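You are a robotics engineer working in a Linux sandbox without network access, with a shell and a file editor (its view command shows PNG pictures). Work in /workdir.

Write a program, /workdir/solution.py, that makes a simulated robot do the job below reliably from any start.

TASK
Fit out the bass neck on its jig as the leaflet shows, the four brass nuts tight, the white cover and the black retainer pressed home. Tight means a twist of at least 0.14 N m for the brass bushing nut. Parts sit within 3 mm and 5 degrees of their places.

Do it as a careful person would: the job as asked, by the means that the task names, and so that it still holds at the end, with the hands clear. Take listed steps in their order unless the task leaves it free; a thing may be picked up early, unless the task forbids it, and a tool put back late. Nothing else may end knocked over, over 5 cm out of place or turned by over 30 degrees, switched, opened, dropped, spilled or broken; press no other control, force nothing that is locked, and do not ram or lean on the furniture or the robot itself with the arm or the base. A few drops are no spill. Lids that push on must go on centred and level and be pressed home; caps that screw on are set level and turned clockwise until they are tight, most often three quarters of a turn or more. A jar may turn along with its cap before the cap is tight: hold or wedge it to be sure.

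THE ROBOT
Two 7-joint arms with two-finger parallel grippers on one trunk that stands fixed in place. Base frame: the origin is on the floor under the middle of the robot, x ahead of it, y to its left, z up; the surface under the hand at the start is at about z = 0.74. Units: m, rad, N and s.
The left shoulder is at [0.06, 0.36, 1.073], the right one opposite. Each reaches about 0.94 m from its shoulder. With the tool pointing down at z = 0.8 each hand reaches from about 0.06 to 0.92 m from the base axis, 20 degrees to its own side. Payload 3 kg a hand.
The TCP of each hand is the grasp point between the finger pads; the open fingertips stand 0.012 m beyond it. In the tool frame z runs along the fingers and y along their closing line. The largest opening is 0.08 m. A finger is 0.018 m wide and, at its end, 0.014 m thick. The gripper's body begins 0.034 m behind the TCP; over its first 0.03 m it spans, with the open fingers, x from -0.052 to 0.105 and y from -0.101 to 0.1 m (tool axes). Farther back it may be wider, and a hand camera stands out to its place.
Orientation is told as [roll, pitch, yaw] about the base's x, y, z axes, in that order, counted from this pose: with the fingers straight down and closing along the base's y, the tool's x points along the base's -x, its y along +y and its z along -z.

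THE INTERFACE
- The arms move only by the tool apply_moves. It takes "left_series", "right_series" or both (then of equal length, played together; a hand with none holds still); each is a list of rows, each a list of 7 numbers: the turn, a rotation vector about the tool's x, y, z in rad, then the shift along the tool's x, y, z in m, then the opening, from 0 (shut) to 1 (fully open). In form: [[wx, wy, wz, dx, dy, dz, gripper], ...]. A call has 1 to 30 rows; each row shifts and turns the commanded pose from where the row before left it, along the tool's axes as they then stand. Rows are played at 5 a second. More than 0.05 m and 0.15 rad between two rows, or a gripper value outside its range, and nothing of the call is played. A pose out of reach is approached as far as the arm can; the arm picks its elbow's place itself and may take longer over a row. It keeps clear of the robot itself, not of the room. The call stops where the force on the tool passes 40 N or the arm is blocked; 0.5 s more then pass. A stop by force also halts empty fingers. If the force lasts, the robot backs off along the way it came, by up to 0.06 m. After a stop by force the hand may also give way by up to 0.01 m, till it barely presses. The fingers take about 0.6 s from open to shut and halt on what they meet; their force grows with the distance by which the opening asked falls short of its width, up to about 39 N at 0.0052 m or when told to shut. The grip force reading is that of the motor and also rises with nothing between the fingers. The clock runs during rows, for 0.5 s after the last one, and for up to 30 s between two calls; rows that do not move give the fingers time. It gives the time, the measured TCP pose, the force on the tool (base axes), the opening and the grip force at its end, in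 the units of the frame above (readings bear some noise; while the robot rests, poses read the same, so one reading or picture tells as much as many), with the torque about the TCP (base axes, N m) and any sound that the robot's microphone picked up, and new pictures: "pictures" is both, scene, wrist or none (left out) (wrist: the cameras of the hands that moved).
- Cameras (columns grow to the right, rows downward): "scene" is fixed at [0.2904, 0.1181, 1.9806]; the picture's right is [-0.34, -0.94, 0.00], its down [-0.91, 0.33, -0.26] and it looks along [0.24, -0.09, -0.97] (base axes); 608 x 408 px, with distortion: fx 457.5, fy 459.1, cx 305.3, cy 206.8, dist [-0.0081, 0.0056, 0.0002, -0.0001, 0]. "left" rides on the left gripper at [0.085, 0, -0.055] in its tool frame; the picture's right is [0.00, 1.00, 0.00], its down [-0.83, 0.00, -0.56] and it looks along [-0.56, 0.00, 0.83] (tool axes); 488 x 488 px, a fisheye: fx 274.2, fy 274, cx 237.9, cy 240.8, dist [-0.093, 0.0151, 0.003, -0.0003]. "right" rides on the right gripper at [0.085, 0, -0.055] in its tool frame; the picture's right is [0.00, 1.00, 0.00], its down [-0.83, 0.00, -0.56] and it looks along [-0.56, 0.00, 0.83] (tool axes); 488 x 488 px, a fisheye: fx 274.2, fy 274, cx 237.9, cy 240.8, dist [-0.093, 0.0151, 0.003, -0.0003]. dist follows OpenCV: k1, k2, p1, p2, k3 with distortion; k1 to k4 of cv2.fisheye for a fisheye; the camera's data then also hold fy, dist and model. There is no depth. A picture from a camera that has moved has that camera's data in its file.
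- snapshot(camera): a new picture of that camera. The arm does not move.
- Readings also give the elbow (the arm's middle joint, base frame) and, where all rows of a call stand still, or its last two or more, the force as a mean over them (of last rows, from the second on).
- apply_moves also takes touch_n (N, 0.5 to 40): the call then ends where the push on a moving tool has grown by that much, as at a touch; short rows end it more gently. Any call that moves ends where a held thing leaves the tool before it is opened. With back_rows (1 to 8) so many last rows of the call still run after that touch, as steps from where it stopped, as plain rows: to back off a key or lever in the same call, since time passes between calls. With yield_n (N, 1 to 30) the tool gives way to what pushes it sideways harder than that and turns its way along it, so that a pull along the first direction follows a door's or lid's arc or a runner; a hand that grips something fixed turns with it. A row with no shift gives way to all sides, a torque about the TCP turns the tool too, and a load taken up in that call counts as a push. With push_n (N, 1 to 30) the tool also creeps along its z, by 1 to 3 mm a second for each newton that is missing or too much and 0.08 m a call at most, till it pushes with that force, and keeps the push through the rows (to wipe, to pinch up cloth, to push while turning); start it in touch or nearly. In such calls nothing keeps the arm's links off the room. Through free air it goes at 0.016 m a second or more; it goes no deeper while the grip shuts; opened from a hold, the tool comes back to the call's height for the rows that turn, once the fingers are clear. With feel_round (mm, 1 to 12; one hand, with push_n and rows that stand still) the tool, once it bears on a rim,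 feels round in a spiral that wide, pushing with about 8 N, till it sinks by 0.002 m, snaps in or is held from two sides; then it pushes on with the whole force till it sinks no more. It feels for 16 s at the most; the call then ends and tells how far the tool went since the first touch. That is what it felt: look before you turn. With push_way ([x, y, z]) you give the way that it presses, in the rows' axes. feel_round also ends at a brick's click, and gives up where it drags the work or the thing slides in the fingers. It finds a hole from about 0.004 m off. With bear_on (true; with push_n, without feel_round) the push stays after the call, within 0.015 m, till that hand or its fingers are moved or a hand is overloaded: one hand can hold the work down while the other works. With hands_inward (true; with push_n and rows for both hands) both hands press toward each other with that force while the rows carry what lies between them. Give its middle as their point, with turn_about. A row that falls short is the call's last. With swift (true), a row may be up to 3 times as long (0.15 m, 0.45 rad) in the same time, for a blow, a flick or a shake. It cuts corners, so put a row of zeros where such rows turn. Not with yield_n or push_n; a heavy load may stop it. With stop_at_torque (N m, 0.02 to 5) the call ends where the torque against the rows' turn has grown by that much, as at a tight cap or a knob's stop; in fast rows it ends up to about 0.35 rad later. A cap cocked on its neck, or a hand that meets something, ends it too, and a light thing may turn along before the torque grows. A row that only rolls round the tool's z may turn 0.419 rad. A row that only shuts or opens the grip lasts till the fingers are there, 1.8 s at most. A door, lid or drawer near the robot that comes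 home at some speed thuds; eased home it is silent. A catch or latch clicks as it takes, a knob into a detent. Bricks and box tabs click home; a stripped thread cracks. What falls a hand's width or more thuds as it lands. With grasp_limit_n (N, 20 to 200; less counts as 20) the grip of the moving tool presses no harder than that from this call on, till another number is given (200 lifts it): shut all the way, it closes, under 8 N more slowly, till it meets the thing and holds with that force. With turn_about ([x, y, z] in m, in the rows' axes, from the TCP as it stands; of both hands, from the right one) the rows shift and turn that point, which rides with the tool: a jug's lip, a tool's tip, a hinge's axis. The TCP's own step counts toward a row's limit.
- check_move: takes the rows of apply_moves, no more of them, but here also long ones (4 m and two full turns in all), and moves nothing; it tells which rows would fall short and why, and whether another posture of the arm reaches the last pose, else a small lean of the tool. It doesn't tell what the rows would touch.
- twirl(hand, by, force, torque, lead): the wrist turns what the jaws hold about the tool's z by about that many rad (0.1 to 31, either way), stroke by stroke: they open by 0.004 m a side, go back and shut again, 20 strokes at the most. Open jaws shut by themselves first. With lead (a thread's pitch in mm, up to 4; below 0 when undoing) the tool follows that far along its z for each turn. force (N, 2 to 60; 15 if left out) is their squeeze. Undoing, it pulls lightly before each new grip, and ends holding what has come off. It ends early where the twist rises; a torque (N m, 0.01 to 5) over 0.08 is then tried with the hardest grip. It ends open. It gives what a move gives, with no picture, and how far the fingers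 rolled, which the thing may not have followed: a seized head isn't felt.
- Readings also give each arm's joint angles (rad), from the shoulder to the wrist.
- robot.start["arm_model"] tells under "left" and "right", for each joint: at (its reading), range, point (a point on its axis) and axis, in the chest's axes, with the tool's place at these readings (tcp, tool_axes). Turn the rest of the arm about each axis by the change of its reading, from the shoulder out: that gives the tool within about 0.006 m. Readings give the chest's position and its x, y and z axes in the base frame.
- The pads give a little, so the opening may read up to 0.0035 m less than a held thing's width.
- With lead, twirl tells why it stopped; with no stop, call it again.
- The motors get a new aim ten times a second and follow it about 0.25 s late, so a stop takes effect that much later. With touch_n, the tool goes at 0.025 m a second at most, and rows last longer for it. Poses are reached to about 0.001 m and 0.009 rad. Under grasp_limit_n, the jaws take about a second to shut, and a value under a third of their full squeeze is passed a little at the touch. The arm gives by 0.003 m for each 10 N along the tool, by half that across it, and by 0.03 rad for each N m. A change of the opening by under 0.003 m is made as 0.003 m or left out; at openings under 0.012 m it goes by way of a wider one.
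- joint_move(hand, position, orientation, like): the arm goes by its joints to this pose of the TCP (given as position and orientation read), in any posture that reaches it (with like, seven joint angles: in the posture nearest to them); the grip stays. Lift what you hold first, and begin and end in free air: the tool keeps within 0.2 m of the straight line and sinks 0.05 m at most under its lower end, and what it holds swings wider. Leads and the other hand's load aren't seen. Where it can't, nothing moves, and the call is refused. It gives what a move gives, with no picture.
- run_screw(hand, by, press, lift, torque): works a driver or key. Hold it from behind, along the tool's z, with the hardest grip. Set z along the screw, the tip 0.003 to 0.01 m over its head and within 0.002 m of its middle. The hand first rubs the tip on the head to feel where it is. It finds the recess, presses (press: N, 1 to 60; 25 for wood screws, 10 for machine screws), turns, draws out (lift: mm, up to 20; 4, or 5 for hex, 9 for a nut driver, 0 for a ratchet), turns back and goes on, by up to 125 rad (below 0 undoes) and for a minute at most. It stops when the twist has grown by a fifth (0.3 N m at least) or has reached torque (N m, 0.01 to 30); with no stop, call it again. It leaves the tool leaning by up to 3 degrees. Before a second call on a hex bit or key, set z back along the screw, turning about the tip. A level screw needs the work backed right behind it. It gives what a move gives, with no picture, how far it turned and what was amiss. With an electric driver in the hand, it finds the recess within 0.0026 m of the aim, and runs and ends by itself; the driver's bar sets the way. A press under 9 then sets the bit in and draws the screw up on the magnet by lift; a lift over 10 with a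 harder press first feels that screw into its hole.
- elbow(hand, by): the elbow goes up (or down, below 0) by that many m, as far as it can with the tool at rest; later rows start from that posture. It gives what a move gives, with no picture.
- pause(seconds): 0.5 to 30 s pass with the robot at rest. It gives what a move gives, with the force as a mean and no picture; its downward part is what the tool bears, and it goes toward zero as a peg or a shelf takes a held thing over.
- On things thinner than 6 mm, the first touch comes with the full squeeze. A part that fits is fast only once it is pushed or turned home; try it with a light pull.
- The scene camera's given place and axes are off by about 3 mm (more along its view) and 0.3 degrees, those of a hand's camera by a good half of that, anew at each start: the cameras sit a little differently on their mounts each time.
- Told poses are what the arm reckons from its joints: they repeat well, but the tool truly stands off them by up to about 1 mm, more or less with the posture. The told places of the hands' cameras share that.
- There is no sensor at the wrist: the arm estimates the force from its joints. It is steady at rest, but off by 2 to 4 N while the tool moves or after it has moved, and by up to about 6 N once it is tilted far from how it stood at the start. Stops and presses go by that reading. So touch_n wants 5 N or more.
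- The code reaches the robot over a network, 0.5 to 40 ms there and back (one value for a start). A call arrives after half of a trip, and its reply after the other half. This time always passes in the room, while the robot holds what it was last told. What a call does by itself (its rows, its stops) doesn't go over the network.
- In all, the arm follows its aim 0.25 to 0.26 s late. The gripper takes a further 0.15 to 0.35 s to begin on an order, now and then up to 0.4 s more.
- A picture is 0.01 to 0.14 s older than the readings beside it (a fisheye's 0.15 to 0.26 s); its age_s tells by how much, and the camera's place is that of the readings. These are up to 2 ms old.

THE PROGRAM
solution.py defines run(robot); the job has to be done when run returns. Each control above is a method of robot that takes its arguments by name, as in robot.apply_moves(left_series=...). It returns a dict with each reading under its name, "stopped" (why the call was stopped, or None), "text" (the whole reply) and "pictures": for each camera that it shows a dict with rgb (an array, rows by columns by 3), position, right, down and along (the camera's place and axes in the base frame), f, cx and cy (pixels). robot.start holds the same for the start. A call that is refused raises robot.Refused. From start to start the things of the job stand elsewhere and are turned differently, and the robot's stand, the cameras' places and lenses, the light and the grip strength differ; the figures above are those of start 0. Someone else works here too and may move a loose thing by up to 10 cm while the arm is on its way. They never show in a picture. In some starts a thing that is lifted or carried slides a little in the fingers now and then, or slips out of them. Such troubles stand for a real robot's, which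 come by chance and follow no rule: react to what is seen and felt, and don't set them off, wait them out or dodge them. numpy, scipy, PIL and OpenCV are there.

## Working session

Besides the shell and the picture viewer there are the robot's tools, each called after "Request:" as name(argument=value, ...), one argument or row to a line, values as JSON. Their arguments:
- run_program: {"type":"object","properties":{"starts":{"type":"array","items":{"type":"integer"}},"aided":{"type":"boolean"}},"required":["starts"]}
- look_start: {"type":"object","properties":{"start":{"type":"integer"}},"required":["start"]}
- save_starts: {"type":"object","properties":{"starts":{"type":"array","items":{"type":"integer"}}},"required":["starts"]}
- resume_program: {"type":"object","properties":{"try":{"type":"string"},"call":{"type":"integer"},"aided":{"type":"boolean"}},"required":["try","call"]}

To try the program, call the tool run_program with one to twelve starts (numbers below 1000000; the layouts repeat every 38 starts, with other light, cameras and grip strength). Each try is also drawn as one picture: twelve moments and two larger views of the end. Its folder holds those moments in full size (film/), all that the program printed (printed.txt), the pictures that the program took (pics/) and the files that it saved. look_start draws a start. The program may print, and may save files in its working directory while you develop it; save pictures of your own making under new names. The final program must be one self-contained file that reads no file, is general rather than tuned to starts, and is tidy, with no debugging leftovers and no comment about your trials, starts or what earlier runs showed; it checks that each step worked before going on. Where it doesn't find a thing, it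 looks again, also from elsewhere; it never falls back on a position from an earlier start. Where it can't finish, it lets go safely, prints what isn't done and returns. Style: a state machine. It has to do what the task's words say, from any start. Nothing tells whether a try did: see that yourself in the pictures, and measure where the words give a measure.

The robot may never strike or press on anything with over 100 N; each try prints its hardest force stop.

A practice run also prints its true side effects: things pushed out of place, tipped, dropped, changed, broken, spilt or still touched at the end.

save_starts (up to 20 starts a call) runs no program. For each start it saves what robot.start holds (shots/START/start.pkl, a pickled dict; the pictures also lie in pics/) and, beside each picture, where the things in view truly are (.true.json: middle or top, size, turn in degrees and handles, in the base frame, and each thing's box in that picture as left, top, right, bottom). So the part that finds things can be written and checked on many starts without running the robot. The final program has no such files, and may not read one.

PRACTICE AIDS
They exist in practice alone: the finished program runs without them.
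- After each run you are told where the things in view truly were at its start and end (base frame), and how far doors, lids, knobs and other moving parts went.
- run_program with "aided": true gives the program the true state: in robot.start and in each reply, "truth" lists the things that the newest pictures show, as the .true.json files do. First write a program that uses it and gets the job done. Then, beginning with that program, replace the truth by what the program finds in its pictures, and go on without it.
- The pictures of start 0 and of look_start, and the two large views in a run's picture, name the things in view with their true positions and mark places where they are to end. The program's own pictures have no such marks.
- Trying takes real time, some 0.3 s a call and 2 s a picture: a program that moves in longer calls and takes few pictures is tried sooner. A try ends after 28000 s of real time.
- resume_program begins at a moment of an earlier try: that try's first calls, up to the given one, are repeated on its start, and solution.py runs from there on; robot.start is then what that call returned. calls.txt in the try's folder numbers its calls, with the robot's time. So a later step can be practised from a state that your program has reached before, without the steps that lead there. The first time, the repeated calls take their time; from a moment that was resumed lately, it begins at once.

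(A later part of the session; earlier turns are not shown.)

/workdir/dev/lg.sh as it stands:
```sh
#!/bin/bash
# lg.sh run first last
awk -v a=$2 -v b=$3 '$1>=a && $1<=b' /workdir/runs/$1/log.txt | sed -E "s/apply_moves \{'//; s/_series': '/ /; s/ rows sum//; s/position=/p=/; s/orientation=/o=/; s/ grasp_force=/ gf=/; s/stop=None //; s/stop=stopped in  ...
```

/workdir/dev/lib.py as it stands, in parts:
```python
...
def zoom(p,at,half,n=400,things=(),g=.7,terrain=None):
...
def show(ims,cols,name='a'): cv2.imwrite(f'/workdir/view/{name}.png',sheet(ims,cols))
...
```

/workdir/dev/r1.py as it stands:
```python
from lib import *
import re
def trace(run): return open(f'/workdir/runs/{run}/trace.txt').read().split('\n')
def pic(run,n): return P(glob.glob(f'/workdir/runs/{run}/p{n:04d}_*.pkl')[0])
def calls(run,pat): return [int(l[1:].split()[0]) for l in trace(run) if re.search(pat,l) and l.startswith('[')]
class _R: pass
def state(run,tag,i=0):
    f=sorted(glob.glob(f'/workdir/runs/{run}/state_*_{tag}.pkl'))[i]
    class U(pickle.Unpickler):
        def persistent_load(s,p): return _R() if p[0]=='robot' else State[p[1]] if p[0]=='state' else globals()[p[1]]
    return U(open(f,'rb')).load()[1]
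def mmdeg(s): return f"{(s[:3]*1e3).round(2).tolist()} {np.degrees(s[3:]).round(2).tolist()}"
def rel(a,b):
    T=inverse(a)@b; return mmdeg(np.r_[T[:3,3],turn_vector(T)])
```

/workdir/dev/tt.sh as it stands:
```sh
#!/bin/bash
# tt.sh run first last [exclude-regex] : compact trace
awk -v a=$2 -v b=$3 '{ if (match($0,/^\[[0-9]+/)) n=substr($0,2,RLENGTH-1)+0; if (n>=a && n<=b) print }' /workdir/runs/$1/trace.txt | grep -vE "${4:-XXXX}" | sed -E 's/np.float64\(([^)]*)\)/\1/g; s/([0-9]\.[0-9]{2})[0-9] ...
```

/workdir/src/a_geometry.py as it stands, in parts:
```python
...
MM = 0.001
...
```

```bash
cd /workdir && dev/tt.sh 022_start31 40 1300 "sure|inhand|anchor|STATE|insert True|seen_in|examine| neck |search_near|grasp" 170 | awk '!/found in [0-9]+s \[\]/' | sed -n 1,110p
```

```text
[56] MOVE MH [631 108 767] spot right>right cost 0.1 lean 0,0 w14 p0.0
[65] DROPPED MH row 9 of 21 at [561 -140 832]
CLEAR: the MH has slipped out of the fingers
[73] found in 4s [('mach' [532 -105 764] 0.5 8) ('mach' [528 -103 750] 0.47 103)]
[81] found in 4s [('mach' [532 -105 763] 0.48 7)]
[102] found in 4s [('mach' [533 -105 764] 0.52 8)]
[106] found in 4s [('mach' [532 -106 763] 0.49 6)]
[110] found in 5s [('mach' [532 -106 764] 0.45 4)]
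[120] found in 6s [('mach' [533 -106 764] 0.6 9)]
[125] MOVE MH [575 -406 767] seat right>right cost 0.1 lean 0,0 w14 p0.0
[134] DROPPED MH row 8 of 16 at [693 -158 818]
MACHINE_HEADS: the MH has slipped out of the fingers
[142] found in 6s [('mach' [677 -200 774] 0.56 0)]
[146] TRUTH [([533 -105 765] -91 8) ([527 -103 751] 3 103) ([501 -301 767] -122 0) ([677 -199 775] -79 0)]
[147] MOVE MH [501 -302 767] seat right>right cost 0.0 lean 0,0 w14 p0.0
[162] MOVE MH [533 -106 764] seat right>right cost 0.8 lean 9,0 w14 p0.0
[179] MOVE MH [676 -200 775] seat right>right cost 0.4 lean 5,5 w14 p0.0
[192] push 8 {'feel_round': 3} went [-0.9 -0.9 -4.5] z 799.0 F [-1.1 1.2 0.1] ['it sank and bears again or is held from two sides; the com']
[195] DRAG MH left 0.6 lean 0 by [ 12. -21. 0.]
MACHINE_HEADS: the MH is not where it was
[206] found in 4s [('mach' [545 -84 773] 0.46 100) ('wash' [678 -195 753] 0.56 21)]
[214] found in 3s [('bras' [520 -55 744] 0.66 0)]
[214] TRUTH [([668 -9 797] 88 0) ([544 -84 772] -27 101) ([762 -9 797] -89 0) ([762 55 797] -90 0)]
[221] found in 4s [('mach' [545 -84 771] 0.45 99)]
[237] found in 4s [('mach' [544 -84 772] 0.57 101)]
[241] found in 5s [('mach' [544 -84 773] 0.44 99)]
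[258] found in 1s [('mach' [541 -95 779] 0.51 101)]
MACHINE_HEADS: a MH is nowhere to be seen
[310] found in 3s [('mach' [544 -84 773] 0.44 100)]
[314] TRUTH [([668 -9 797] 88 0) ([544 -84 772] -27 101) ([762 -9 797] -89 0) ([762 55 797] -90 0)]
[327] found in 3s [('mach' [544 -84 772] 0.43 100)]
[337] found in 4s [('mach' [544 -84 773] 0.52 101)]
[341] MOVE MH [544 -84 773] spot right>right cost 4.6 lean 24,56 w14 p0.6
[360] MOVE MH [494 -246 767] seat right>right cost 0.1 lean 0,0 w14 p0.0
[412] MOVE washer [675 -127 757] seat right>right cost 0.4 lean 0,0 w23 p0.3
[421] DROPPED washer row 7 of 11 at [723 -40 844]
WASHERS: the washer has slipped out of the fingers
[429] found in 1s [('wash' [722 -41 800] 0.72 0)]
[435] TRUTH [([722 -41 800] -46 0) ([678 -194 753] -45 20) ([675 -231 757] -90 0) ([675 -283 757] -90 0)]
[436] MOVE washer [675 -283 757] seat right>right cost 0.0 lean 0,0 w23 p0.0
[445] DROPPED washer row 9 of 10 at [738 -12 845]
WASHERS: the washer has slipped out of the fingers
[453] found in 1s [('wash' [733 -28 801] 0.63 6)]
[463] TRUTH [([722 -41 800] -46 0) ([678 -194 753] -45 20) ([675 -231 757] -90 0) ([734 -28 801] -34 5)]
[464] MOVE washer [733 -28 801] seat right>right cost 2.5 lean 0,0 w23 p2.5
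[479] MOVE washer [678 -195 753] seat right>right cost 0.9 lean 1,20 w23 p0.3
[496] MOVE washer [675 -231 757] seat right>right cost 0.4 lean 5,5 w23 p0.0
[512] MOVE washer [722 -41 800] seat right>right cost 2.5 lean 0,0 w23 p2.5
[535] MOVE nut [611 -175 744] seat right>right cost 0.0 lean 0,0 w19 p0.0
[544] DROPPED nut row 3 of 8 at [691 -72 818]
NUTS: the nut has slipped out of the fingers
[552] found in 1s [('bras' [668 -102 752] 0.69 0)]
[558] TRUTH [([521 -54 744] 72 0) ([727 -319 750] -153 41) ([668 -102 752] 54 0) ([881 -240 744] -128 0)]
[559] MOVE nut [520 -55 744] seat right>right cost 0.0 lean 0,0 w19 p0.0
[568] DROPPED nut row 4 of 11 at [602 -39 844]
NUTS: the nut has slipped out of the fingers
[576] found in 1s [('bras' [560 -44 744] 0.69 0)]
[582] TRUTH [([561 -44 744] 68 0) ([727 -319 750] -153 41) ([668 -102 752] 54 0) ([881 -240 744] -128 0)]
[583] MOVE nut [668 -102 752] seat right>right cost 0.0 lean 0,0 w19 p0.0
[598] MOVE nut [560 -44 744] seat right>right cost 0.0 lean 0,0 w19 p0.0
[613] MOVE nut [881 -240 744] seat right>right cost 1.4 lean 20,20 w19 p0.3
[633] MOVE nut [727 -320 749] seat right>right cost 2.0 lean 16,40 w19 p0.5
[660] MOVE bone nut [523 -177 746] seat left>left cost 0.9 lean 0,0 w5 p0.0
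[671] DROPPED bone nut row 16 of 16 at [715 136 853]
BONE_NUT: the bone nut has slipped out of the fingers
[679] found in 1s [('bone' [709 129 816] 0.72 0)]
[691] TRUTH [([710 129 816] 88 0)]
[692] MOVE bone nut [709 129 816] seat left>left cost 0.9 lean 0,0 w5 p0.0
[710] MOVE retainer [876 -190 750] seat right>right cost 1.2 lean 20,20 w19 p0.0
[720] DROPPED retainer row 6 of 13 at [796 -84 842]
RETAINER: the retainer has slipped out of the fingers
[728] found in 3s [('reta' [849 -158 750] 0.57 180)]
[738] TRUTH [([850 -157 750] -113 180)]
[739] MOVE retainer [849 -157 750] seat right>left cost 2.0 lean 15,0 w9 p0.6
[775] push 22 {} went [0.2 -0.5 -1.1] z 822.5 F [-6.9 2.9 21.8] ['heard: snap']
[778] MOVE cover [714 -378 745] seat right>right cost 1.1 lean 10,10 w22 p0.2
[788] DROPPED cover row 9 of 19 at [713 -141 838]
COVER: the cover has slipped out of the fingers
[796] found in 2s [('cove' [691 -205 753] 0.7 180)]
[802] TRUTH [([691 -205 753] -119 180)]
[803] DRAG cover right 0.4 lean 0 by [24. 0. 0.]
[808] push 5 {} went [23.8 0.3 -4.6] z 763.1 F [-5.1 -0.8 6.6] []
[814] DRAG cover right 0.4 lean 0 by [24. 0. 0.]
[819] push 5 {} went [24 0.6 -4.8] z 762.9 F [-4.6 0.1 8.6] []
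[825] MOVE cover [720 -196 753] seat right>left cost 1.2 lean 0,0 w40 p0.7
[852] push 12 {'feel_round': 2} went [-0.7 0 -2.6] z 811.2 F [-1.2 -3.3 8.6] []
[859] push 22 {} went [0.1 0.1 -1.5] z 815.2 F [-6.3 2.1 21.1] ['heard: snap']
```

```bash
cd /workdir/dev && cat > r9.py <<'EOF'
from r1 import *
# r9.py run x,y,z half n1 n2 ...
run=sys.argv[1]; at=np.array(eval(sys.argv[2]))*MM; half=float(sys.argv[3])*MM
ims=[]
for n in sys.argv[4:]:
    p=pic(run,int(n)); im=zoom(p,at,half,330); cv2.putText(im,n,(4,16),0,.55,(0,255,255),1); ims.append(im)
show(ims,min(len(ims),4) if len(ims)!=6 else 3)
EOF
ls ../runs/022_start33/p02[34]* | xargs -n1 basename | tr '\n' ' '; python3 r9.py 022_start33 687,20,759 70 106 108 110 240 242 244 
```

```text
p0230_left.pkl p0232_left.pkl p0234_left.pkl p0236_left.pkl p0238_left.pkl p0240_left.pkl p0242_left.pkl p0244_left.pkl p0246_left.pkl p0248_left.pkl 
```

View /workdir/view/a.png

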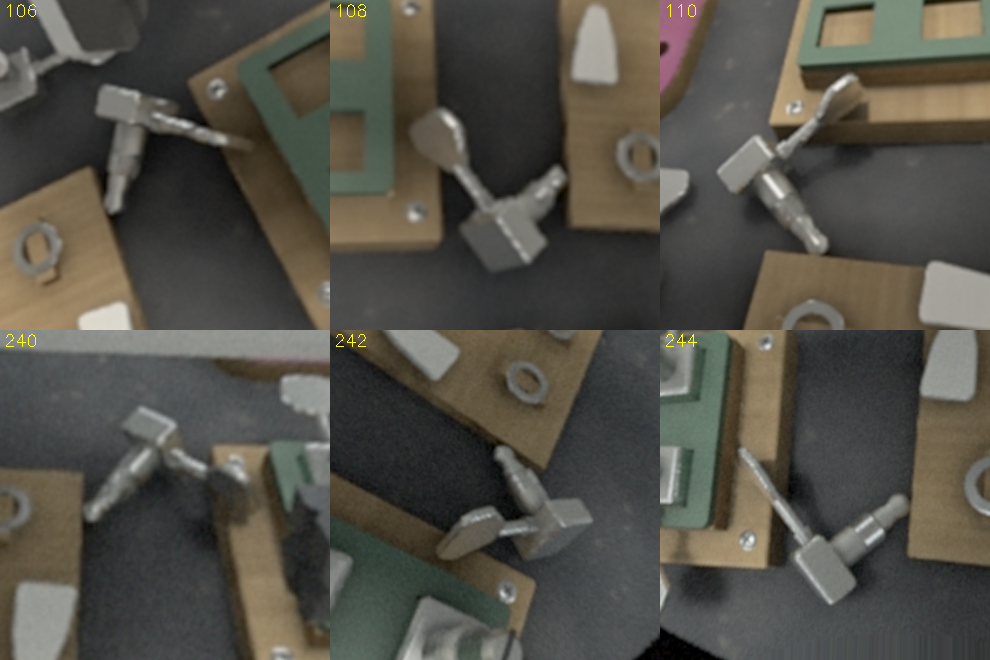

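```bash
cd /workdir/dev && ls ../runs/022_start15/p02[5-9]* | xargs -n1 basename | tr '\n' ' '; ./tt.sh 022_start15 266 282 XX 200; ./lg.sh 022_start15 268 276 240;  python3 r9.py 022_start15 590,-150,757 110 28 106 269 277 279 281
```

```text
p0250_right.pkl p0252_right.pkl p0254_right.pkl p0257_right.pkl p0262_right.pkl p0264_right.pkl p0266_right.pkl p0269_right.pkl p0277_right.pkl p0279_right.pkl p0281_right.pkl p0283_right.pkl p0285_right.pkl p0287_right.pkl p0289_right.pkl p0291_right.pkl p0293_right.pkl p0295_right.pkl p0297_right.pkl p0299_right.pkl [266] neck end [-0.22 -0.21 0.44] [-0.01 -0.2 -0.02] s=0.69 n=723 to goal [-0.21 -0.26 0.01] [-0.04 0.03 0.13]
[267] STATE WASHERS real 920
[267] MOVE washer [576 -128 757] seat right>right cost 0.1 lean 0,0 w23 p0.0
[269] sure washer [0.71 -0.46 0] [0 -0 0] s=0.41 n=93
[273] grasp w 0.0289 want 0.0226 miss None
WASHERS: the fingers did not shut on the washer as they should
[274] STATE RECOVER real 943
[281] found in 5s [('cove' [708 -160 752] 0.71 29) ('wash' [564 -94 749] 0.64 0) ('wash' [603 -177 754] 0.69 27) ('wash' [584 -225 754] 0.59 24)]
268 t=566.2 right 21 [-0.1452 -0.1052 2.8767 0.1273 0.0524 0.0715] g=0.357'} -> p=[0.5757 -0.1278 0.8104] o=[0.0 -0.005 0.258] F=[0.2 0.0 0.3] T=[-0.09 0.03 0.11] w=0.0289 gf=0.0 j=[0.424 0.483 0.0 2.157 0.0 0.496 0.164] :: 
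269 t=567.0 right 1 [0.0 0.0 0.0 0.0 0.0 0.0] g=0.357'} -> p=[0.5756 -0.1287 0.81] o=[0.002 -0.003 0.26] F=[0.0 -0.7 0.1] T=[0.0 -0.08 0.14] w=0.0289 gf=0.0 j=[0.421 0.485 0.002 2.157 0.002 0.497 0.159] :: 
270 t=567.9 right 2 [0.0004 0.0018 -0.0016 -0.0002 -0.0009 0.0299] g=0.357'} -> p=[0.576 -0.1294 0.7804] o=[0.002 -0.003 0.26] F=[0.4 1.3 -1.0] T=[-0.12 0.16 0.01] w=0.0289 gf=0.0 j=[0.417 0.555 0.002 2.142 0.002 0.442 0.159] :: 
271 t=569.0 right 3 [0.0008 0.0013 -0.0009 -0.0001 0.0001 0.0148] g=0.357' 'touch_n': 7} -> p=[0.5755 -0.1292 0.7652] o=[0.002 -0.002 0.26] F=[1.9 0.3 -0.4] T=[0.04 0.33 0.04] w=0.0289 gf=0.1 j=[0.419 0.593 0.002 2.129 0.002 0.417 0.159] ::
272 t=574.5 right 1 [0.0 0.0 0.0 0.0 0.0 0.0] g=0.000'} -> p=[0.5766 -0.1291 0.766] o=[0.002 -0.002 0.27] F=[0.4 1.5 2.9] T=[-0.14 0.15 0.07] w=0.0097 gf=29.9 j=[0.415 0.592 0.005 2.128 -0.002 0.419 0.15] :: 
273 t=575.6 right 1 [0.0 0.0 0.0 0.0 0.0 0.0] g=0.357'} -> p=[0.5763 -0.1292 0.765] o=[0.002 -0.002 0.262] F=[0.2 -0.4 0.1] T=[-0.06 0.1 0.18] w=0.0289 gf=0.0 j=[0.417 0.593 0.003 2.128 0.002 0.417 0.157] :: 
274 t=576.6 pause {'seconds': 0.5} -> p=[0.5764 -0.1292 0.7652] o=[0.002 -0.002 0.262] F=[0.2 -0.4 0.2] T=[-0.05 0.1 0.18] w=0.0289 gf=0.0 j=[0.417 0.593 0.003 2.128 0.002 0.417 0.157] :: 
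275 t=577.7 right 3 [0.0 0.0 0.0 -0.0 0.0 -0.04] g=0.357'} -> p=[0.576 -0.1294 0.8051] o=[0.002 -0.002 0.262] F=[1.6 -1.0 0.5] T=[0.08 0.29 -0.01] w=0.0289 gf=0.1 j=[0.415 0.496 0.003 2.155 0.0 0.487 0.159] :: 
276 t=579.4 right 3 [0.0142 0.1016 -0.2619 0.0284 -0.0037 -0.0847] g=1.000'} -> p=[0.5535 -0.1415 0.8912] o=[-0.002 0.103 0.529] F=[2.3 0.4 -1.0] T=[-0.08 0.29 -0.08] w=0.0796 gf=0.0 j=[0.367 0.284 0.054 2.178 -0.04 0.78 -0.08] :: Traceback (most recent call last):
  File "/workdir/dev/r9.py", line 6, in <module>
    p=pic(run,int(n)); im=zoom(p,at,half,330); cv2.putText(im,n,(4,16),0,.55,(0,255,255),1); ims.append(im)
  File "/workdir/dev/r1.py", line 4, in pic
    def pic(run,n): return P(glob.glob(f'/workdir/runs/{run}/p{n:04d}_*.pkl')[0])
                             ~~~~~~~~~~~~~~~~~~~~~~~~~~~~~~~~~~~~~~~~~~~~~~~~^^^
IndexError: list index out of range
```

View /workdir/view/a.png

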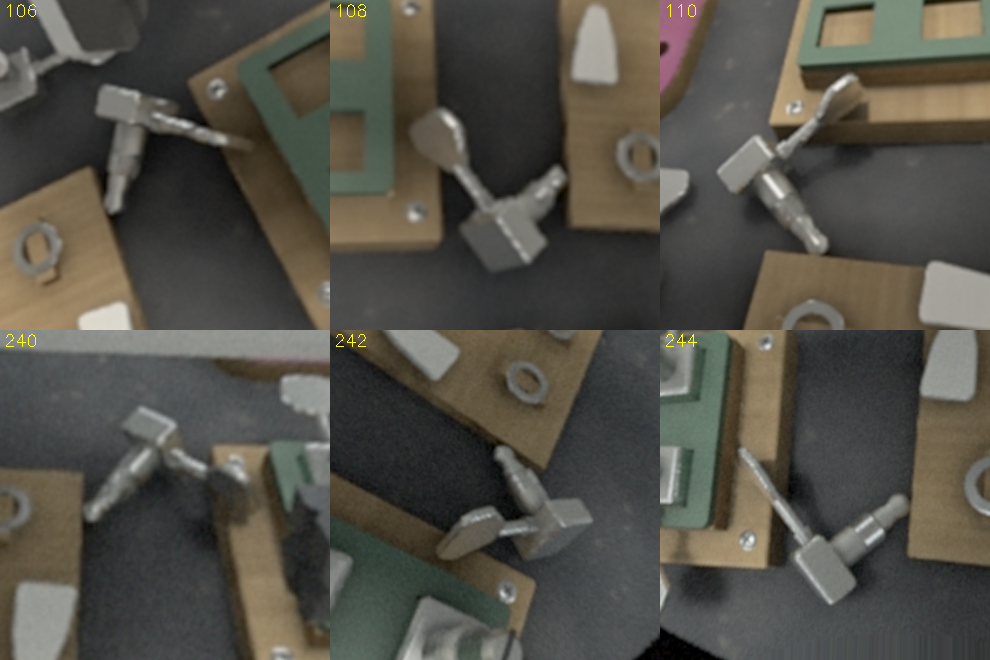

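```bash
cd /workdir/dev && python3 r9.py 022_start15 600,-150,757 120 68 104 269 277 279 281; python3 - <<'EOF'
from r1 import *
for n in (214,262,264,266,269,277):
    try: t=pic('022_start15',n).truth
    except Exception: continue
    print(n,[(x['name'][:4],np.round(np.array(x['centre'])*1e3).astype(int).tolist(),x['tilt']) for x in t if x['name'][:2] in('he','tr')])
EOF
```

```text
214 [('head', [575, -97, 749], 0), ('head', [576, -133, 757], 0), ('head', [576, -184, 757], 0), ('head', [576, -235, 757], 0), ('trus', [680, -212, 753], 31)]
262 [('head', [575, -97, 749], 0), ('head', [576, -133, 757], 0), ('head', [576, -184, 757], 0), ('head', [576, -235, 757], 0), ('trus', [680, -212, 753], 31)]
264 [('head', [575, -97, 749], 0), ('head', [576, -133, 757], 0), ('head', [576, -184, 757], 0), ('head', [576, -235, 757], 0), ('trus', [680, -212, 753], 31)]
266 [('head', [575, -97, 749], 0), ('head', [576, -133, 757], 0), ('head', [576, -184, 757], 0), ('head', [576, -235, 757], 0), ('trus', [680, -212, 753], 31)]
269 [('head', [575, -97, 749], 0), ('head', [576, -133, 757], 0), ('head', [576, -184, 757], 0), ('head', [576, -235, 757], 0), ('trus', [680, -212, 753], 31)]
277 [('head', [564, -95, 749], 0), ('head', [572, -136, 759], 90), ('head', [602, -177, 754], 27), ('head', [583, -225, 754], 25), ('trus', [708, -161, 753], 31)]
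```

View /workdir/view/a.png

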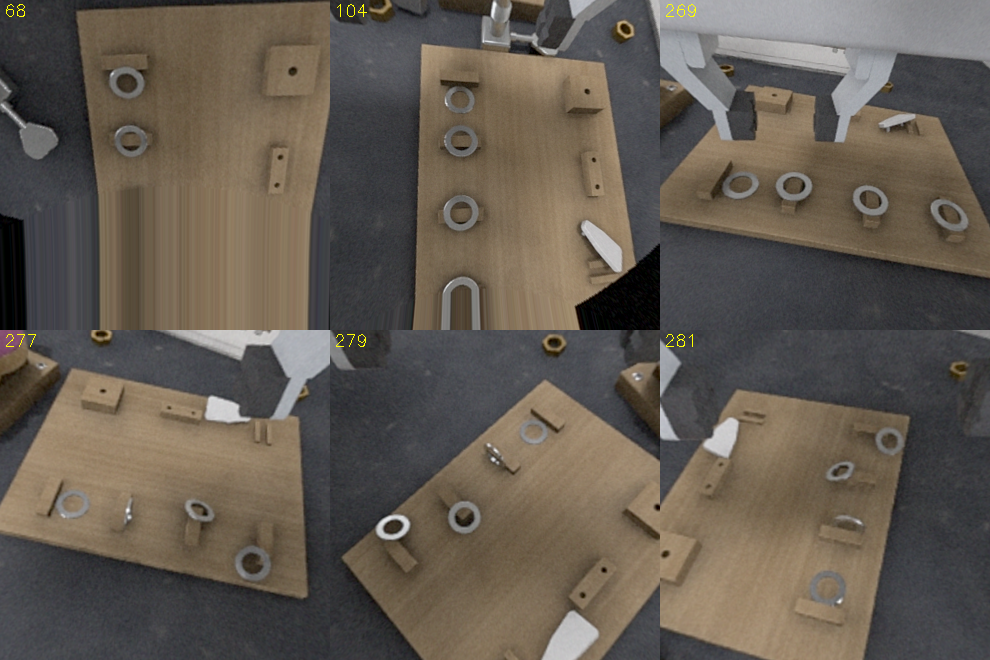

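```bash
cd /workdir && cat src/c_camera.py
```

```text
# ---------------------------------------------------------------- pictures

CAMERA_SEAT = pose([0.085, 0, -0.055], np.c_[[0, 1, 0], unit(np.array([-0.125, 0, -0.085])), unit(np.array([-0.085, 0, 0.125]))])


def finger_boxes(width):
    """The pads and the upper fingers as (low, high) corners in the tool's frame."""
    half = width / 2 / MM
    one = np.array([((-9, half, -8), (9, half + 14, 12)), ((-10, half + 5, -16), (10, half + 20, -8)),
                    ((-10.5, half + 8, -34), (10.5, half + 27, -16))])
    return np.vstack([one, np.sort(one * [1, -1, 1], 1)]) * MM


# The palm, the box on its back, the camera and the wrist.
BODY_BOXES = np.array([((-19, -102, -105), (19, 102, -34)), ((-52, -17, -81), (-19, 17, -45)),
                       ((72, -14, -85), (107, 14, -50)), ((-48, -48, -210), (48, 48, -100))]) * MM


class Picture:
    """A picture of a hand's camera, with the camera's and the tool's place when it was taken."""

    def __init__(self, shot, width, mount, offset, tint):
        self.rgb, self.tint = shot["rgb"].astype(np.float32), tint
        self.focal, self.centre = np.array([shot["f"], shot["fy"]]), np.array([shot["cx"], shot["cy"]])
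        self.bend = np.array(shot["dist"], float)
        axes = Rotation.from_matrix(np.c_[shot["right"], shot["down"], shot["along"]]).as_matrix()
        self.told = pose(shot["position"] + offset, axes)
        self.place, self.tool, self.width = self.told @ mount, self.told @ inverse(CAMERA_SEAT), width

    @property
    def eye(self):
        return self.place[:3, 3]

    def tones(self):
        """Lightness, warmth and greenness of each pixel, as logarithms, with the table's grey at zero."""
        levels = np.log((cv2.GaussianBlur(self.rgb, (0, 0), 0.7) + 10) / self.tint).astype(np.float32)
        return cv2.transform(levels, np.array([[1 / 3, 1 / 3, 1 / 3], [1, 0, -1], [-0.5, 1, -0.5]]))

    def edge_maps(self):
        """For eight directions of the normal, how clear an edge lies near each pixel."""
        smooth = cv2.GaussianBlur(self.rgb, (0, 0), 0.8)
        across, down = (cv2.Sobel(smooth, cv2.CV_32F, k, 1 - k) / 8 for k in (1, 0))
        uu, vv, uv = (across ** 2).sum(2), (down ** 2).sum(2), (across * down).sum(2)
        angle, power = 0.5 * np.arctan2(2 * uv, uu - vv), np.hypot(uu - vv, 2 * uv)
        clear = power / (power + (2 + 0.04 * smooth.mean(2)) ** 2)
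        clear *= power / (cv2.dilate(power, np.ones((3, 3), np.uint8)) + 1e-6)
        maps = [cv2.dilate(clear * np.cos(angle - k * math.pi / 8) ** 6, np.ones((3, 3), np.uint8)) for k in range(8)]
        return np.array([cv2.GaussianBlur(one, (0, 0), 0.9) for one in maps])

    def from_tool(self):
        """The same picture with all places given in the tool's frame."""
        other = copy.copy(self)
        other.place, other.tool = inverse(self.tool) @ self.place, np.eye(4)
        return other

    def project(self, points):
        local = (points - self.eye) @ self.place[:3, :3]
        radius = np.hypot(local[..., 0], local[..., 1]) + 1e-12
        angle = np.arctan2(radius, local[..., 2])
        bent = angle * np.polyval(np.r_[self.bend[::-1], 1], np.minimum(angle, 1.3) ** 2)
        return local[..., :2] * (bent / radius)[..., None] * self.focal + self.centre

    def sample(self, pixels, image=None, how=cv2.INTER_LINEAR):
        pixels = np.asarray(pixels, np.float32)
        count = pixels.size // 2
        table = np.resize(pixels, (-(-count // 1024), 1024, 2))
        image = self.rgb if image is None else image
        values = cv2.remap(image, table, None, how, borderMode=cv2.BORDER_REPLICATE)
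        return values.reshape((-1,) + image.shape[2:])[:count].reshape(pixels.shape[:-1] + image.shape[2:])

    def shows(self, points, pixels=None):
        """Which points lie in the picture and are not hidden by the hand."""
        pixels = self.project(points) if pixels is None else pixels
        size = np.array(self.rgb.shape[1::-1])
        seen = (pixels > 5).all(-1) & (pixels < size - 6).all(-1) & (np.linalg.norm(pixels - self.centre, axis=-1) < 265)
        back = inverse(self.tool)
        eye = apply(back, self.eye)
        rate = 1 / (apply(back, points) - eye + 1e-12)
        for low, high in [*finger_boxes(self.width), BODY_BOXES[0]]:
            a, b = (low - 1.2 * MM - eye) * rate, (high + 1.2 * MM - eye) * rate
            enter, leave = np.minimum(a, b).max(-1), np.maximum(a, b).min(-1)
            seen &= ~((enter < leave) & (enter < 1) & (leave > 0))
        return seen


# ---------------------------------------------------------------- fitting a shape's edges to pictures

def visible_edges(shape, place, picture, terrain=None):
    """Edge points of the placed shape that show: their indices, pixels and normals in the picture."""
    index = shape.seen_from(apply(inverse(place), picture.eye))
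    points = apply(place, shape.points[index])
    pixels = picture.project(points)
    seen = picture.shows(points, pixels)
    if terrain:
        seen &= ~terrain.hides(points, picture.eye)
    index, pixels = index[seen], pixels[seen]
    along = unit(picture.project(apply(place, shape.points[index] + 0.1 * MM * shape.ways[index])) - pixels)
    return index, pixels, along[:, ::-1] * [1, -1]


def nearest_edges(picture, pixels, normals, reach):
    """How far along each normal the best edge lies (pixels), and how clear it is (0 to 1)."""
    steps = np.arange(-reach - 1, reach + 1.01, 0.5)
    lanes = np.array([-1, 0, 1])[:, None] * (normals[:, ::-1] * [1, -1])[:, None, None]
    spots = pixels[:, None, None] + steps[:, None, None] * normals[:, None, None] + lanes
    colours = picture.sample(spots, how=cv2.INTER_CUBIC).mean(2)
    slope = np.linalg.norm(colours[:, 2:] - colours[:, :-2], axis=2)
    peak = np.zeros(slope.shape, bool)
    peak[:, 1:-1] = (slope[:, 1:-1] >= slope[:, 2:]) & (slope[:, 1:-1] >= slope[:, :-2])
    floor = 2.5 + 0.04 * colours.mean((1, 2))
    worth = peak * np.sqrt(slope) * np.exp(-(steps[1:-1] / reach) ** 2)
    row, best = np.arange(len(pixels)), np.clip(worth.argmax(1), 1, len(steps) - 4)
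    before, top, after = (slope[row, best + k] for k in (-1, 0, 1))
    offset = steps[best + 1] + 0.25 * np.clip((before - after) / np.minimum(before - 2 * top + after, -1e-6), -2, 2)
    return offset, peak[row, best] * top ** 2 / (top ** 2 + floor ** 2)


Fit = collections.namedtuple("Fit", "place support count firmness")


def fit(shape, guess, pictures, slack, reaches=(5, 3, 2, 1.5), terrain=None, pivot=None):
    """Moves the shape from the guess till its edges lie on those of the pictures.

    slack tells how far each of the six parts of a step may plausibly go, turning about the shape's origin or the pivot.
    The result's support is the share of the visible edges that were found, its firmness the information that the
    pictures give about the step.
    """
    at_pivot = np.eye(6)
    if pivot is not None:
        at_pivot[:3, 3:] = np.cross(np.eye(3), pivot - guess[:3, 3]).T
    place, prior = guess, at_pivot.T @ np.diag(1 / np.maximum(slack, 1e-6) ** 2) @ at_pivot
    support, count, firmness = 0.0, 0, np.zeros((6, 6))
    for reach in reaches:
        found = []
        for picture in pictures:
            index, pixels, normals = visible_edges(shape, place, picture, terrain)
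            if len(index):
                offset, clear = nearest_edges(picture, pixels, normals, reach)
                points = apply(place, shape.points[index])
                pull = np.stack([((picture.project(points + 1e-5 * axis) - pixels) * normals).sum(1) / 1e-5
                                 for axis in np.eye(3)], 1)
                found.append((np.c_[pull, np.cross(points - place[:3, 3], pull)], offset, clear))
        if not found:
            return Fit(place, 0.0, 0, firmness)
        rates, offset, clear = (np.concatenate(part) for part in zip(*found))
        drift, step = step_between(guess, place), np.zeros(6)
        for width in (reach, 0.5 * reach, 0.3 * reach, 0.3 * reach):
            weight = clear / (1 + ((offset - rates @ step) / width) ** 2)
            firmness = rates.T @ (weight[:, None] * rates)
            step = np.linalg.solve(firmness + prior, rates.T @ (weight * offset) - prior @ drift)
        place = nudged(place, step)
        support, count = float(np.mean(clear * np.exp(-((offset - rates @ step) / 0.9) ** 2))), len(offset)
    return Fit(place, support, count, firmness)


def slack(flat=0.0, height=0.0, lean=0.0, spin=0.0):
    """Plausible errors, in mm and degrees, as the six parts of a step."""
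    return np.r_[np.array([flat, flat, height]) * MM, np.radians([lean, lean, spin])]


def calibrate(pictures, plate):
    """The plate's pose and the camera's true seat on its mount, from one hand's pictures of the plate; or None."""
    posture, guess, x = np.diag(slack(0.4, 0.4, 0.08, 0.08) ** 2), plate, np.zeros(9)

    def unpack(x):
        return nudged(guess, np.r_[x[:2], 0, 0, 0, x[2]]), nudged(np.eye(4), x[3:])

    def misfit(x, sightings):
        plate, mount = unpack(x)
        parts = [root @ step_between(plate, told @ mount @ relative) for told, relative, root in sightings]
        return np.concatenate(parts + [x[3:] / slack(2.5, 2.5, 0.2, 0.2)])

    sideways = [np.array([x, y, 0]) for x in range(-8, 9, 4) for y in range(-8, 9, 4)]
    for widest, shifts in ((8, sideways), (5, [0 * UP, 2.5 * UP, -2.5 * UP]), (3, [0 * UP])):
        sightings = []
        for picture in pictures:
            fits = [fit(PLATE, shifted(plate, shift * MM), [picture], slack(4, 3, 0.1, 1.5), np.geomspace(widest, 1.5, 5))
                    for shift in shifts]
            seen = max(fits, key=lambda one: one.support)
            if seen.support > 0.4 and seen.count > 60:
                firmness = seen.firmness @ np.linalg.inv(np.eye(6) + posture @ seen.firmness)
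                root = np.linalg.cholesky((firmness + firmness.T) / 2 + 1e-6 * np.eye(6)).T
                sightings.append((picture.told, inverse(picture.place) @ seen.place, root))
        if len(sightings) < 3:
            return None
        x = optimize.least_squares(misfit, x, x_scale=MM, loss="soft_l1", args=(sightings,)).x
        plate, mount = unpack(x)
        for picture in pictures:
            picture.place = picture.told @ mount
    supports = [fit(PLATE, plate, [picture], slack(0.5, 0.5, 0.1, 0.2), (2, 1.5)).support for picture in pictures]
    return (plate, mount) if sorted(supports)[1] > 0.75 * max(supports) else None
```

```bash
cd /workdir && cat src/e_scene.py; sed -n 95,181p src/a_geometry.py
```

```text
# ---------------------------------------------------------------- the bench as a map

GREY, WOOD, PAINT, LACQUER, FRETS, CLUTTER = range(6)


class Terrain:
    """The highest point over each square millimetre of the bench, and what sort of surface lies there."""

    CORNER, SIZE = np.array([0.1, -0.9]), (1200, 1900)

    def __init__(self):
        self.height, self.surface = np.full(self.SIZE, TABLE, np.float32), np.full(self.SIZE, GREY, np.uint8)

    @classmethod
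    def cells(cls, points):
        index = np.rint((points[..., :2] - cls.CORNER) / MM).astype(int)
        return np.clip(index[..., 0], 0, cls.SIZE[0] - 1), np.clip(index[..., 1], 0, cls.SIZE[1] - 1)

    def at(self, points):
        return self.height[self.cells(points)]

    def add(self, shape, place, surfaces=CLUTTER):
        for corners, surface in zip(shape.solids, np.broadcast_to(surfaces, len(shape.solids))):
            points = apply(place, corners)
            rows, columns = self.cells(points)
            window = np.s_[rows.min():rows.max() + 1, columns.min():columns.max() + 1]
            mask = np.zeros(self.height[window].shape, np.uint8)
            cv2.fillConvexPoly(mask, cv2.convexHull(np.c_[columns - columns.min(), rows - rows.min()].astype(np.int32)), 1)
            raised = (mask > 0) & (self.height[window] < points[:, 2].max())
            self.height[window][raised], self.surface[window][raised] = points[:, 2].max(), surface

    def grown(self, margin):
        """The same map with everything wider by the margin."""
        other, size = copy.copy(self), 2 * round(margin / MM) + 1
        other.height = cv2.dilate(self.height, cv2.getStructuringElement(cv2.MORPH_ELLIPSE, (size, size)))
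        return other

    def hides(self, points, eye):
        ways, hidden = unit(eye - points), np.zeros(len(points), bool)
        for step in (2, 4, 6, 9, 12, 16, 21, 27, 34, 42, 52, 64, 80, 100, 130, 170):
            on_way = points + ways * step * MM
            hidden |= on_way[:, 2] < self.at(on_way) - 1 * MM
        return hidden


class Plan:
    """A grid over the bench on which pictures are laid as if they had been taken from straight above."""

    def __init__(self, low, high, cell):
        self.cell = cell
        self.flat = np.stack(np.meshgrid(*(np.arange(a, b, cell) for a, b in zip(low, high)), indexing="ij"), -1)

    def tones(self, picture, height, terrain=None, farthest=0.6):
        """The picture's tones at each cell, and how well the picture shows that cell (0: not at all)."""
        points = np.dstack([self.flat, np.broadcast_to(height, self.flat.shape[:2])])
        distance = np.linalg.norm(points - picture.eye, axis=-1)
        seen = (distance < farthest) & (picture.eye[2] - points[..., 2] > 0.45 * distance)
        pixels = picture.project(points[seen])
        good = picture.shows(points[seen], pixels)
        if terrain:
            good &= ~terrain.hides(points[seen], picture.eye)
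        seen[seen] = good
        tones = np.zeros(points.shape, np.float32)
        if good.any():
            tones[seen] = picture.sample(pixels[good], picture.tones)
        return tones, seen * (0.2 / distance) ** 2

    def blend(self, pictures, height):
        """The tones of all pictures together, and where any of them shows the bench."""
        tones, weights = (np.array(part) for part in zip(*(self.tones(picture, height) for picture in pictures)))
        return (tones * weights[..., None]).sum(0) / (weights.sum(0)[..., None] + 1e-9), weights.sum(0) > 0

    def disc(self, radius):
        size = 2 * round(radius / self.cell) + 1
        return cv2.getStructuringElement(cv2.MORPH_ELLIPSE, (size, size))

    def patch(self, mask, closing, opening):
        """The places of the largest patch in the mask, once gaps are closed and thin bits taken off."""
        mask = cv2.morphologyEx(mask.astype(np.uint8), cv2.MORPH_CLOSE, self.disc(closing))
        labels, count = ndimage.label(cv2.morphologyEx(mask, cv2.MORPH_OPEN, self.disc(opening)))
        return self.flat[labels == 1 + np.bincount(labels.ravel())[1:].argmax()] if count else self.flat[:0, 0]


WHOLE_BENCH = Plan((0.2, -0.7), (1.15, 0.7), 3 * MM)


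def table_tint(rgb):
    """The table's colour in a picture from high above, in which it is the commonest dark thing."""
    colours = cv2.blur(rgb.astype(np.float32), (5, 5))[100:300, 100:380].reshape(-1, 3) + 10
    return np.median(colours[colours.sum(1) < np.median(colours.sum(1))], 0) * 1.15


def frame_round(places, height):
    """The pose of the least rectangle round the places, with x along its length and to the robot's right."""
    middle, (length, width), angle = cv2.minAreaRect((places / MM).astype(np.float32))
    yaw = math.radians(angle if length > width else angle + 90)
    return pose([middle[0] * MM, middle[1] * MM, height], yaw=wrap(yaw + math.pi / 2, math.pi) - math.pi / 2)


def spot_plate(pictures):
    """The rough pose of the jig's green plate, or None."""
    tones, _ = WHOLE_BENCH.blend(pictures, PLATE_TOP)
    places = WHOLE_BENCH.patch((tones[..., 2] > 0.14) & (tones[..., 1] < 0.35), 18 * MM, 12 * MM)
    return frame_round(places, PLATE_TOP) if len(places) > 400 else None


def best_fit(shape, guesses, pictures, loose, least):
    """The pose of the best supported fit from any of the guesses, or None."""
    fits = [fit(shape, guess, pictures, loose, (10, 8, 6, 4, 3, 2, 1.5)) for guess in guesses]
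    best = max(fits, key=lambda one: one.support * (one.count > 50))
    return best.place if best.support > least and best.count > 50 else None


def nearest(pictures, spot, count):
    """Those of the pictures that show the spot best."""
    showing = [picture for picture in pictures if picture.shows(spot[None])[0]]
    return sorted(showing, key=lambda picture: np.linalg.norm(picture.eye - spot))[:count]


def find_neck(pictures):
    """The neck's pose, from its pink headstock, or None."""
    for height in (TABLE + 14 * MM, HEAD_TOP, HEAD_TOP + 20 * MM):
        tones, _ = WHOLE_BENCH.blend(pictures, height)
        places = WHOLE_BENCH.patch(tones[..., 2] < -0.22, 9 * MM, 12 * MM)
        if len(places) > 500:
            rough = frame_round(places, height)
            guesses = [rough @ pose(yaw=yaw) @ pose([x * MM, 0, 0]) for yaw in (0, math.pi) for x in (4, 12)]
            neck = best_fit(HEAD, guesses, nearest(pictures, rough[:3, 3], 3), slack(6, 4, 2, 3), 0.35)
            if neck is not None:
                return neck
    return None


def find_board(pictures, jig):
    """The pose of the wooden parts board, or None."""
    tones, _ = WHOLE_BENCH.blend(pictures, BOARD_TOP)
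    beside = apply(inverse(jig), np.dstack([WHOLE_BENCH.flat, tones[..., 0]]))[..., 0] > 85 * MM
    places = WHOLE_BENCH.patch(beside & (tones[..., 1] > 0.35) & (tones[..., 2] > -0.15), 3 * MM, 21 * MM)
    if len(places) < 1500:
        return None
    rough = frame_round(places, BOARD_TOP)
    return best_fit(BOARD, [rough, rough @ pose(yaw=math.pi)], nearest(pictures, rough[:3, 3], 5), slack(6, 0, 0, 3), 0.3)


def find_leaflet(pictures, jig):
    """The pose of the leaflet that leans behind the jig, from its white foot; at the worst, close behind the jig."""
    tones, _ = WHOLE_BENCH.blend(pictures, TABLE)
    offset = WHOLE_BENCH.flat - jig[:2, 3]
    behind = (offset[..., 0] > 80 * MM) & (offset[..., 1] > -0.4)
    white = behind & (tones[..., 0] > 0.45) & (tones[..., 1] < 0.35)
    places = WHOLE_BENCH.patch(white, 15 * MM, 15 * MM)
    if len(places) < 500:
        return pose(apply(jig, [0.2, 0.11, TABLE - PLATE_TOP]), jig[:3, :3])
    ys = np.unique(places[:, 1])
    xs = np.array([places[places[:, 1] == y, 0].min() for y in ys])
    lines = [np.abs(xs - slope * (ys - y) - x) < 4 * MM for slope in np.arange(-0.3, 0.31, 0.015) for x, y in zip(xs[::4], ys[::4])]
    foot = max(lines, key=np.sum)
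    slope, x = np.polyfit(ys[foot], xs[foot], 1)
    strip = (white & (np.abs(WHOLE_BENCH.flat @ [1, -slope] - x - 4 * MM) < 8 * MM)).any(0)
    runs, _ = ndimage.label(ndimage.binary_closing(strip, np.ones(4)))
    end = WHOLE_BENCH.flat[0, runs == 1 + np.bincount(runs)[1:].argmax(), 1].min()
    return pose([x + slope * end - 2 * MM, end, TABLE], yaw=-math.pi / 2 - math.atan(slope))


def find_table_corner(pictures, jig):
    """Where the table ends toward the robot (x) and to its right (y), from the brown rim of its grey top."""
    tones, seen = WHOLE_BENCH.blend(pictures, TABLE)
    warmth, offset = np.ma.masked_array(tones[..., 1], ~seen), WHOLE_BENCH.flat - jig[:2, 3]
    xs, ys = offset[:, 0, 0], offset[0, :, 1]
    corner = []
    for along, band, beyond in ((xs, warmth[:, np.abs(ys + 0.2) < 0.25], -0.1), (ys, warmth[np.abs(xs) < 0.24].T, -0.38)):
        profile = np.ma.median(band, 1)
        corner.append(along[((profile[:-2] - profile[2:]).filled(0) * (along[2:] < beyond)).argmax() + 1])
    return jig[:2, 3] + corner
    return np.array([[-1, -1], [1, -1], [1, 1], [-1, 1]]) * [length / 2, width / 2] + [x, y]


def disc(diameter, x=0.0, y=0.0, sides=24):
    angles = (np.arange(sides) + 0.5) * 2 * math.pi / sides
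    return np.c_[np.cos(angles), np.sin(angles)] * diameter / 2 + [x, y]


def mirrored(half):
    """A counter-clockwise outline from its half with y > 0, given with falling x."""
    half = np.array(half, float)
    return np.vstack([half, half[::-1] * [1, -1]])


class Shape:
    """A rigid thing made of upright prisms (outline, bottom, top), less the pits sunk into it."""

    def __init__(self, solids, pits=(), cell=0.2, spacing=1.5, creases=True):
        self.cell = cell * MM
        prisms = [(np.asarray(o, float) * MM, a * MM, b * MM, sign)
                  for group, sign in ((solids, 1), (pits, -1)) for o, a, b in group]
        self._paint(prisms)
        self._trace(prisms, spacing * MM)
        self.sharp = creases & ((self.face_a * self.face_b).sum(1) < 0.7)
        self.solids = [np.vstack([np.c_[o, np.full(len(o), z)] for z in (a, b)]) for o, a, b, sign in prisms if sign > 0]
        self.corners = np.vstack(self.solids)
        self.middle = (self.corners.min(0) + self.corners.max(0)) / 2
        self.radius = np.linalg.norm(self.corners - self.middle, axis=1).max()

    def _paint(self, prisms):
        """Maps of the lowest and highest material over each cell, a little smaller than the thing."""
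        flat = np.vstack([p[0] for p in prisms])
        self.origin = flat.min(0) - 3 * self.cell
        size = np.ceil((flat.max(0) - self.origin) / self.cell).astype(int) + 4
        self.low, self.high = np.full(size, np.inf), np.full(size, -np.inf)
        for outline, bottom, top, sign in prisms:
            mask = np.zeros(size, np.uint8)
            cv2.fillPoly(mask, [np.round((outline - self.origin)[:, ::-1] / self.cell * 16).astype(np.int32)], 1, shift=4)
            inside = (cv2.erode if sign > 0 else cv2.dilate)(mask, np.ones((3, 3), np.uint8)) > 0
            if sign > 0:
                self.low[inside] = np.minimum(self.low[inside], bottom)
                self.high[inside] = np.maximum(self.high[inside], top)
            else:
                self.high[inside] = np.minimum(self.high[inside], bottom)

    def _trace(self, prisms, spacing):
        """Points along every edge, each with its direction and the normals of the two faces that meet there."""
        rows = []
        for outline, bottom, top, sign in prisms:
            sides = np.c_[np.roll(outline, -1, 0) - outline, np.zeros(len(outline))]
            normals = sign * np.cross(unit(sides), UP)
            for k, (corner, side, normal) in enumerate(zip(outline, sides, normals)):
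                count = max(1, int(np.linalg.norm(side) / spacing + 0.137))
                for share in (np.arange(count) + 0.5) / count:
                    place = np.r_[corner, 0] + share * side
                    rows.append((place + UP * top, unit(side), normal, UP))
                    rows.append((place + UP * bottom, unit(side), normal, -sign * UP))
                count = int((top - bottom) / spacing + 0.137) if sign > 0 else 0
                for share in (np.arange(count) + 0.5) / count:
                    rows.append((np.r_[corner, bottom + share * (top - bottom)], UP, normal, normals[k - 1]))
        self.points, self.ways, self.face_a, self.face_b = (np.array(c) for c in zip(*rows))

    def holds(self, points):
        """Which of these points (own frame) lie in the material."""
        index = np.rint((points[..., :2] - self.origin) / self.cell).astype(int)
        i, j = np.clip(index[..., 0], 0, self.low.shape[0] - 1), np.clip(index[..., 1], 0, self.low.shape[1] - 1)
        return (points[..., 2] > self.low[i, j] + 0.1 * MM) & (points[..., 2] < self.high[i, j] - 0.1 * MM)

    def filling(self, count):
        """Points spread evenly through the material."""
        points = np.random.default_rng(0).uniform(self.corners.min(0), self.corners.max(0), (40 * count, 3))
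        return points[self.holds(points)][:count]

    def hides(self, points, eye):
        """Which of these points the thing hides from the eye (all in its own frame)."""
        ways = unit(eye - points)
        entry = np.maximum(((self.middle - points) * ways).sum(1) - self.radius, 0)
        steps = np.r_[np.arange(0.5, 6, 0.5), np.arange(6, 30, 1.0), np.arange(30, 80, 2.0)] * MM
        steps = steps[steps < 2 * self.radius]
        return self.holds(points[:, None] + ways[:, None] * (entry[:, None] + steps)[..., None]).any(1)

    def seen_from(self, eye):
        """Indices of the edge points that show from the eye (own frame)."""
        sight = eye - self.points
        front_a, front_b = (sight * self.face_a).sum(1) > 0, (sight * self.face_b).sum(1) > 0
        index = np.nonzero((front_a != front_b) | (front_a & front_b & self.sharp))[0]
        return index[~self.hides(self.points[index], eye)]
```

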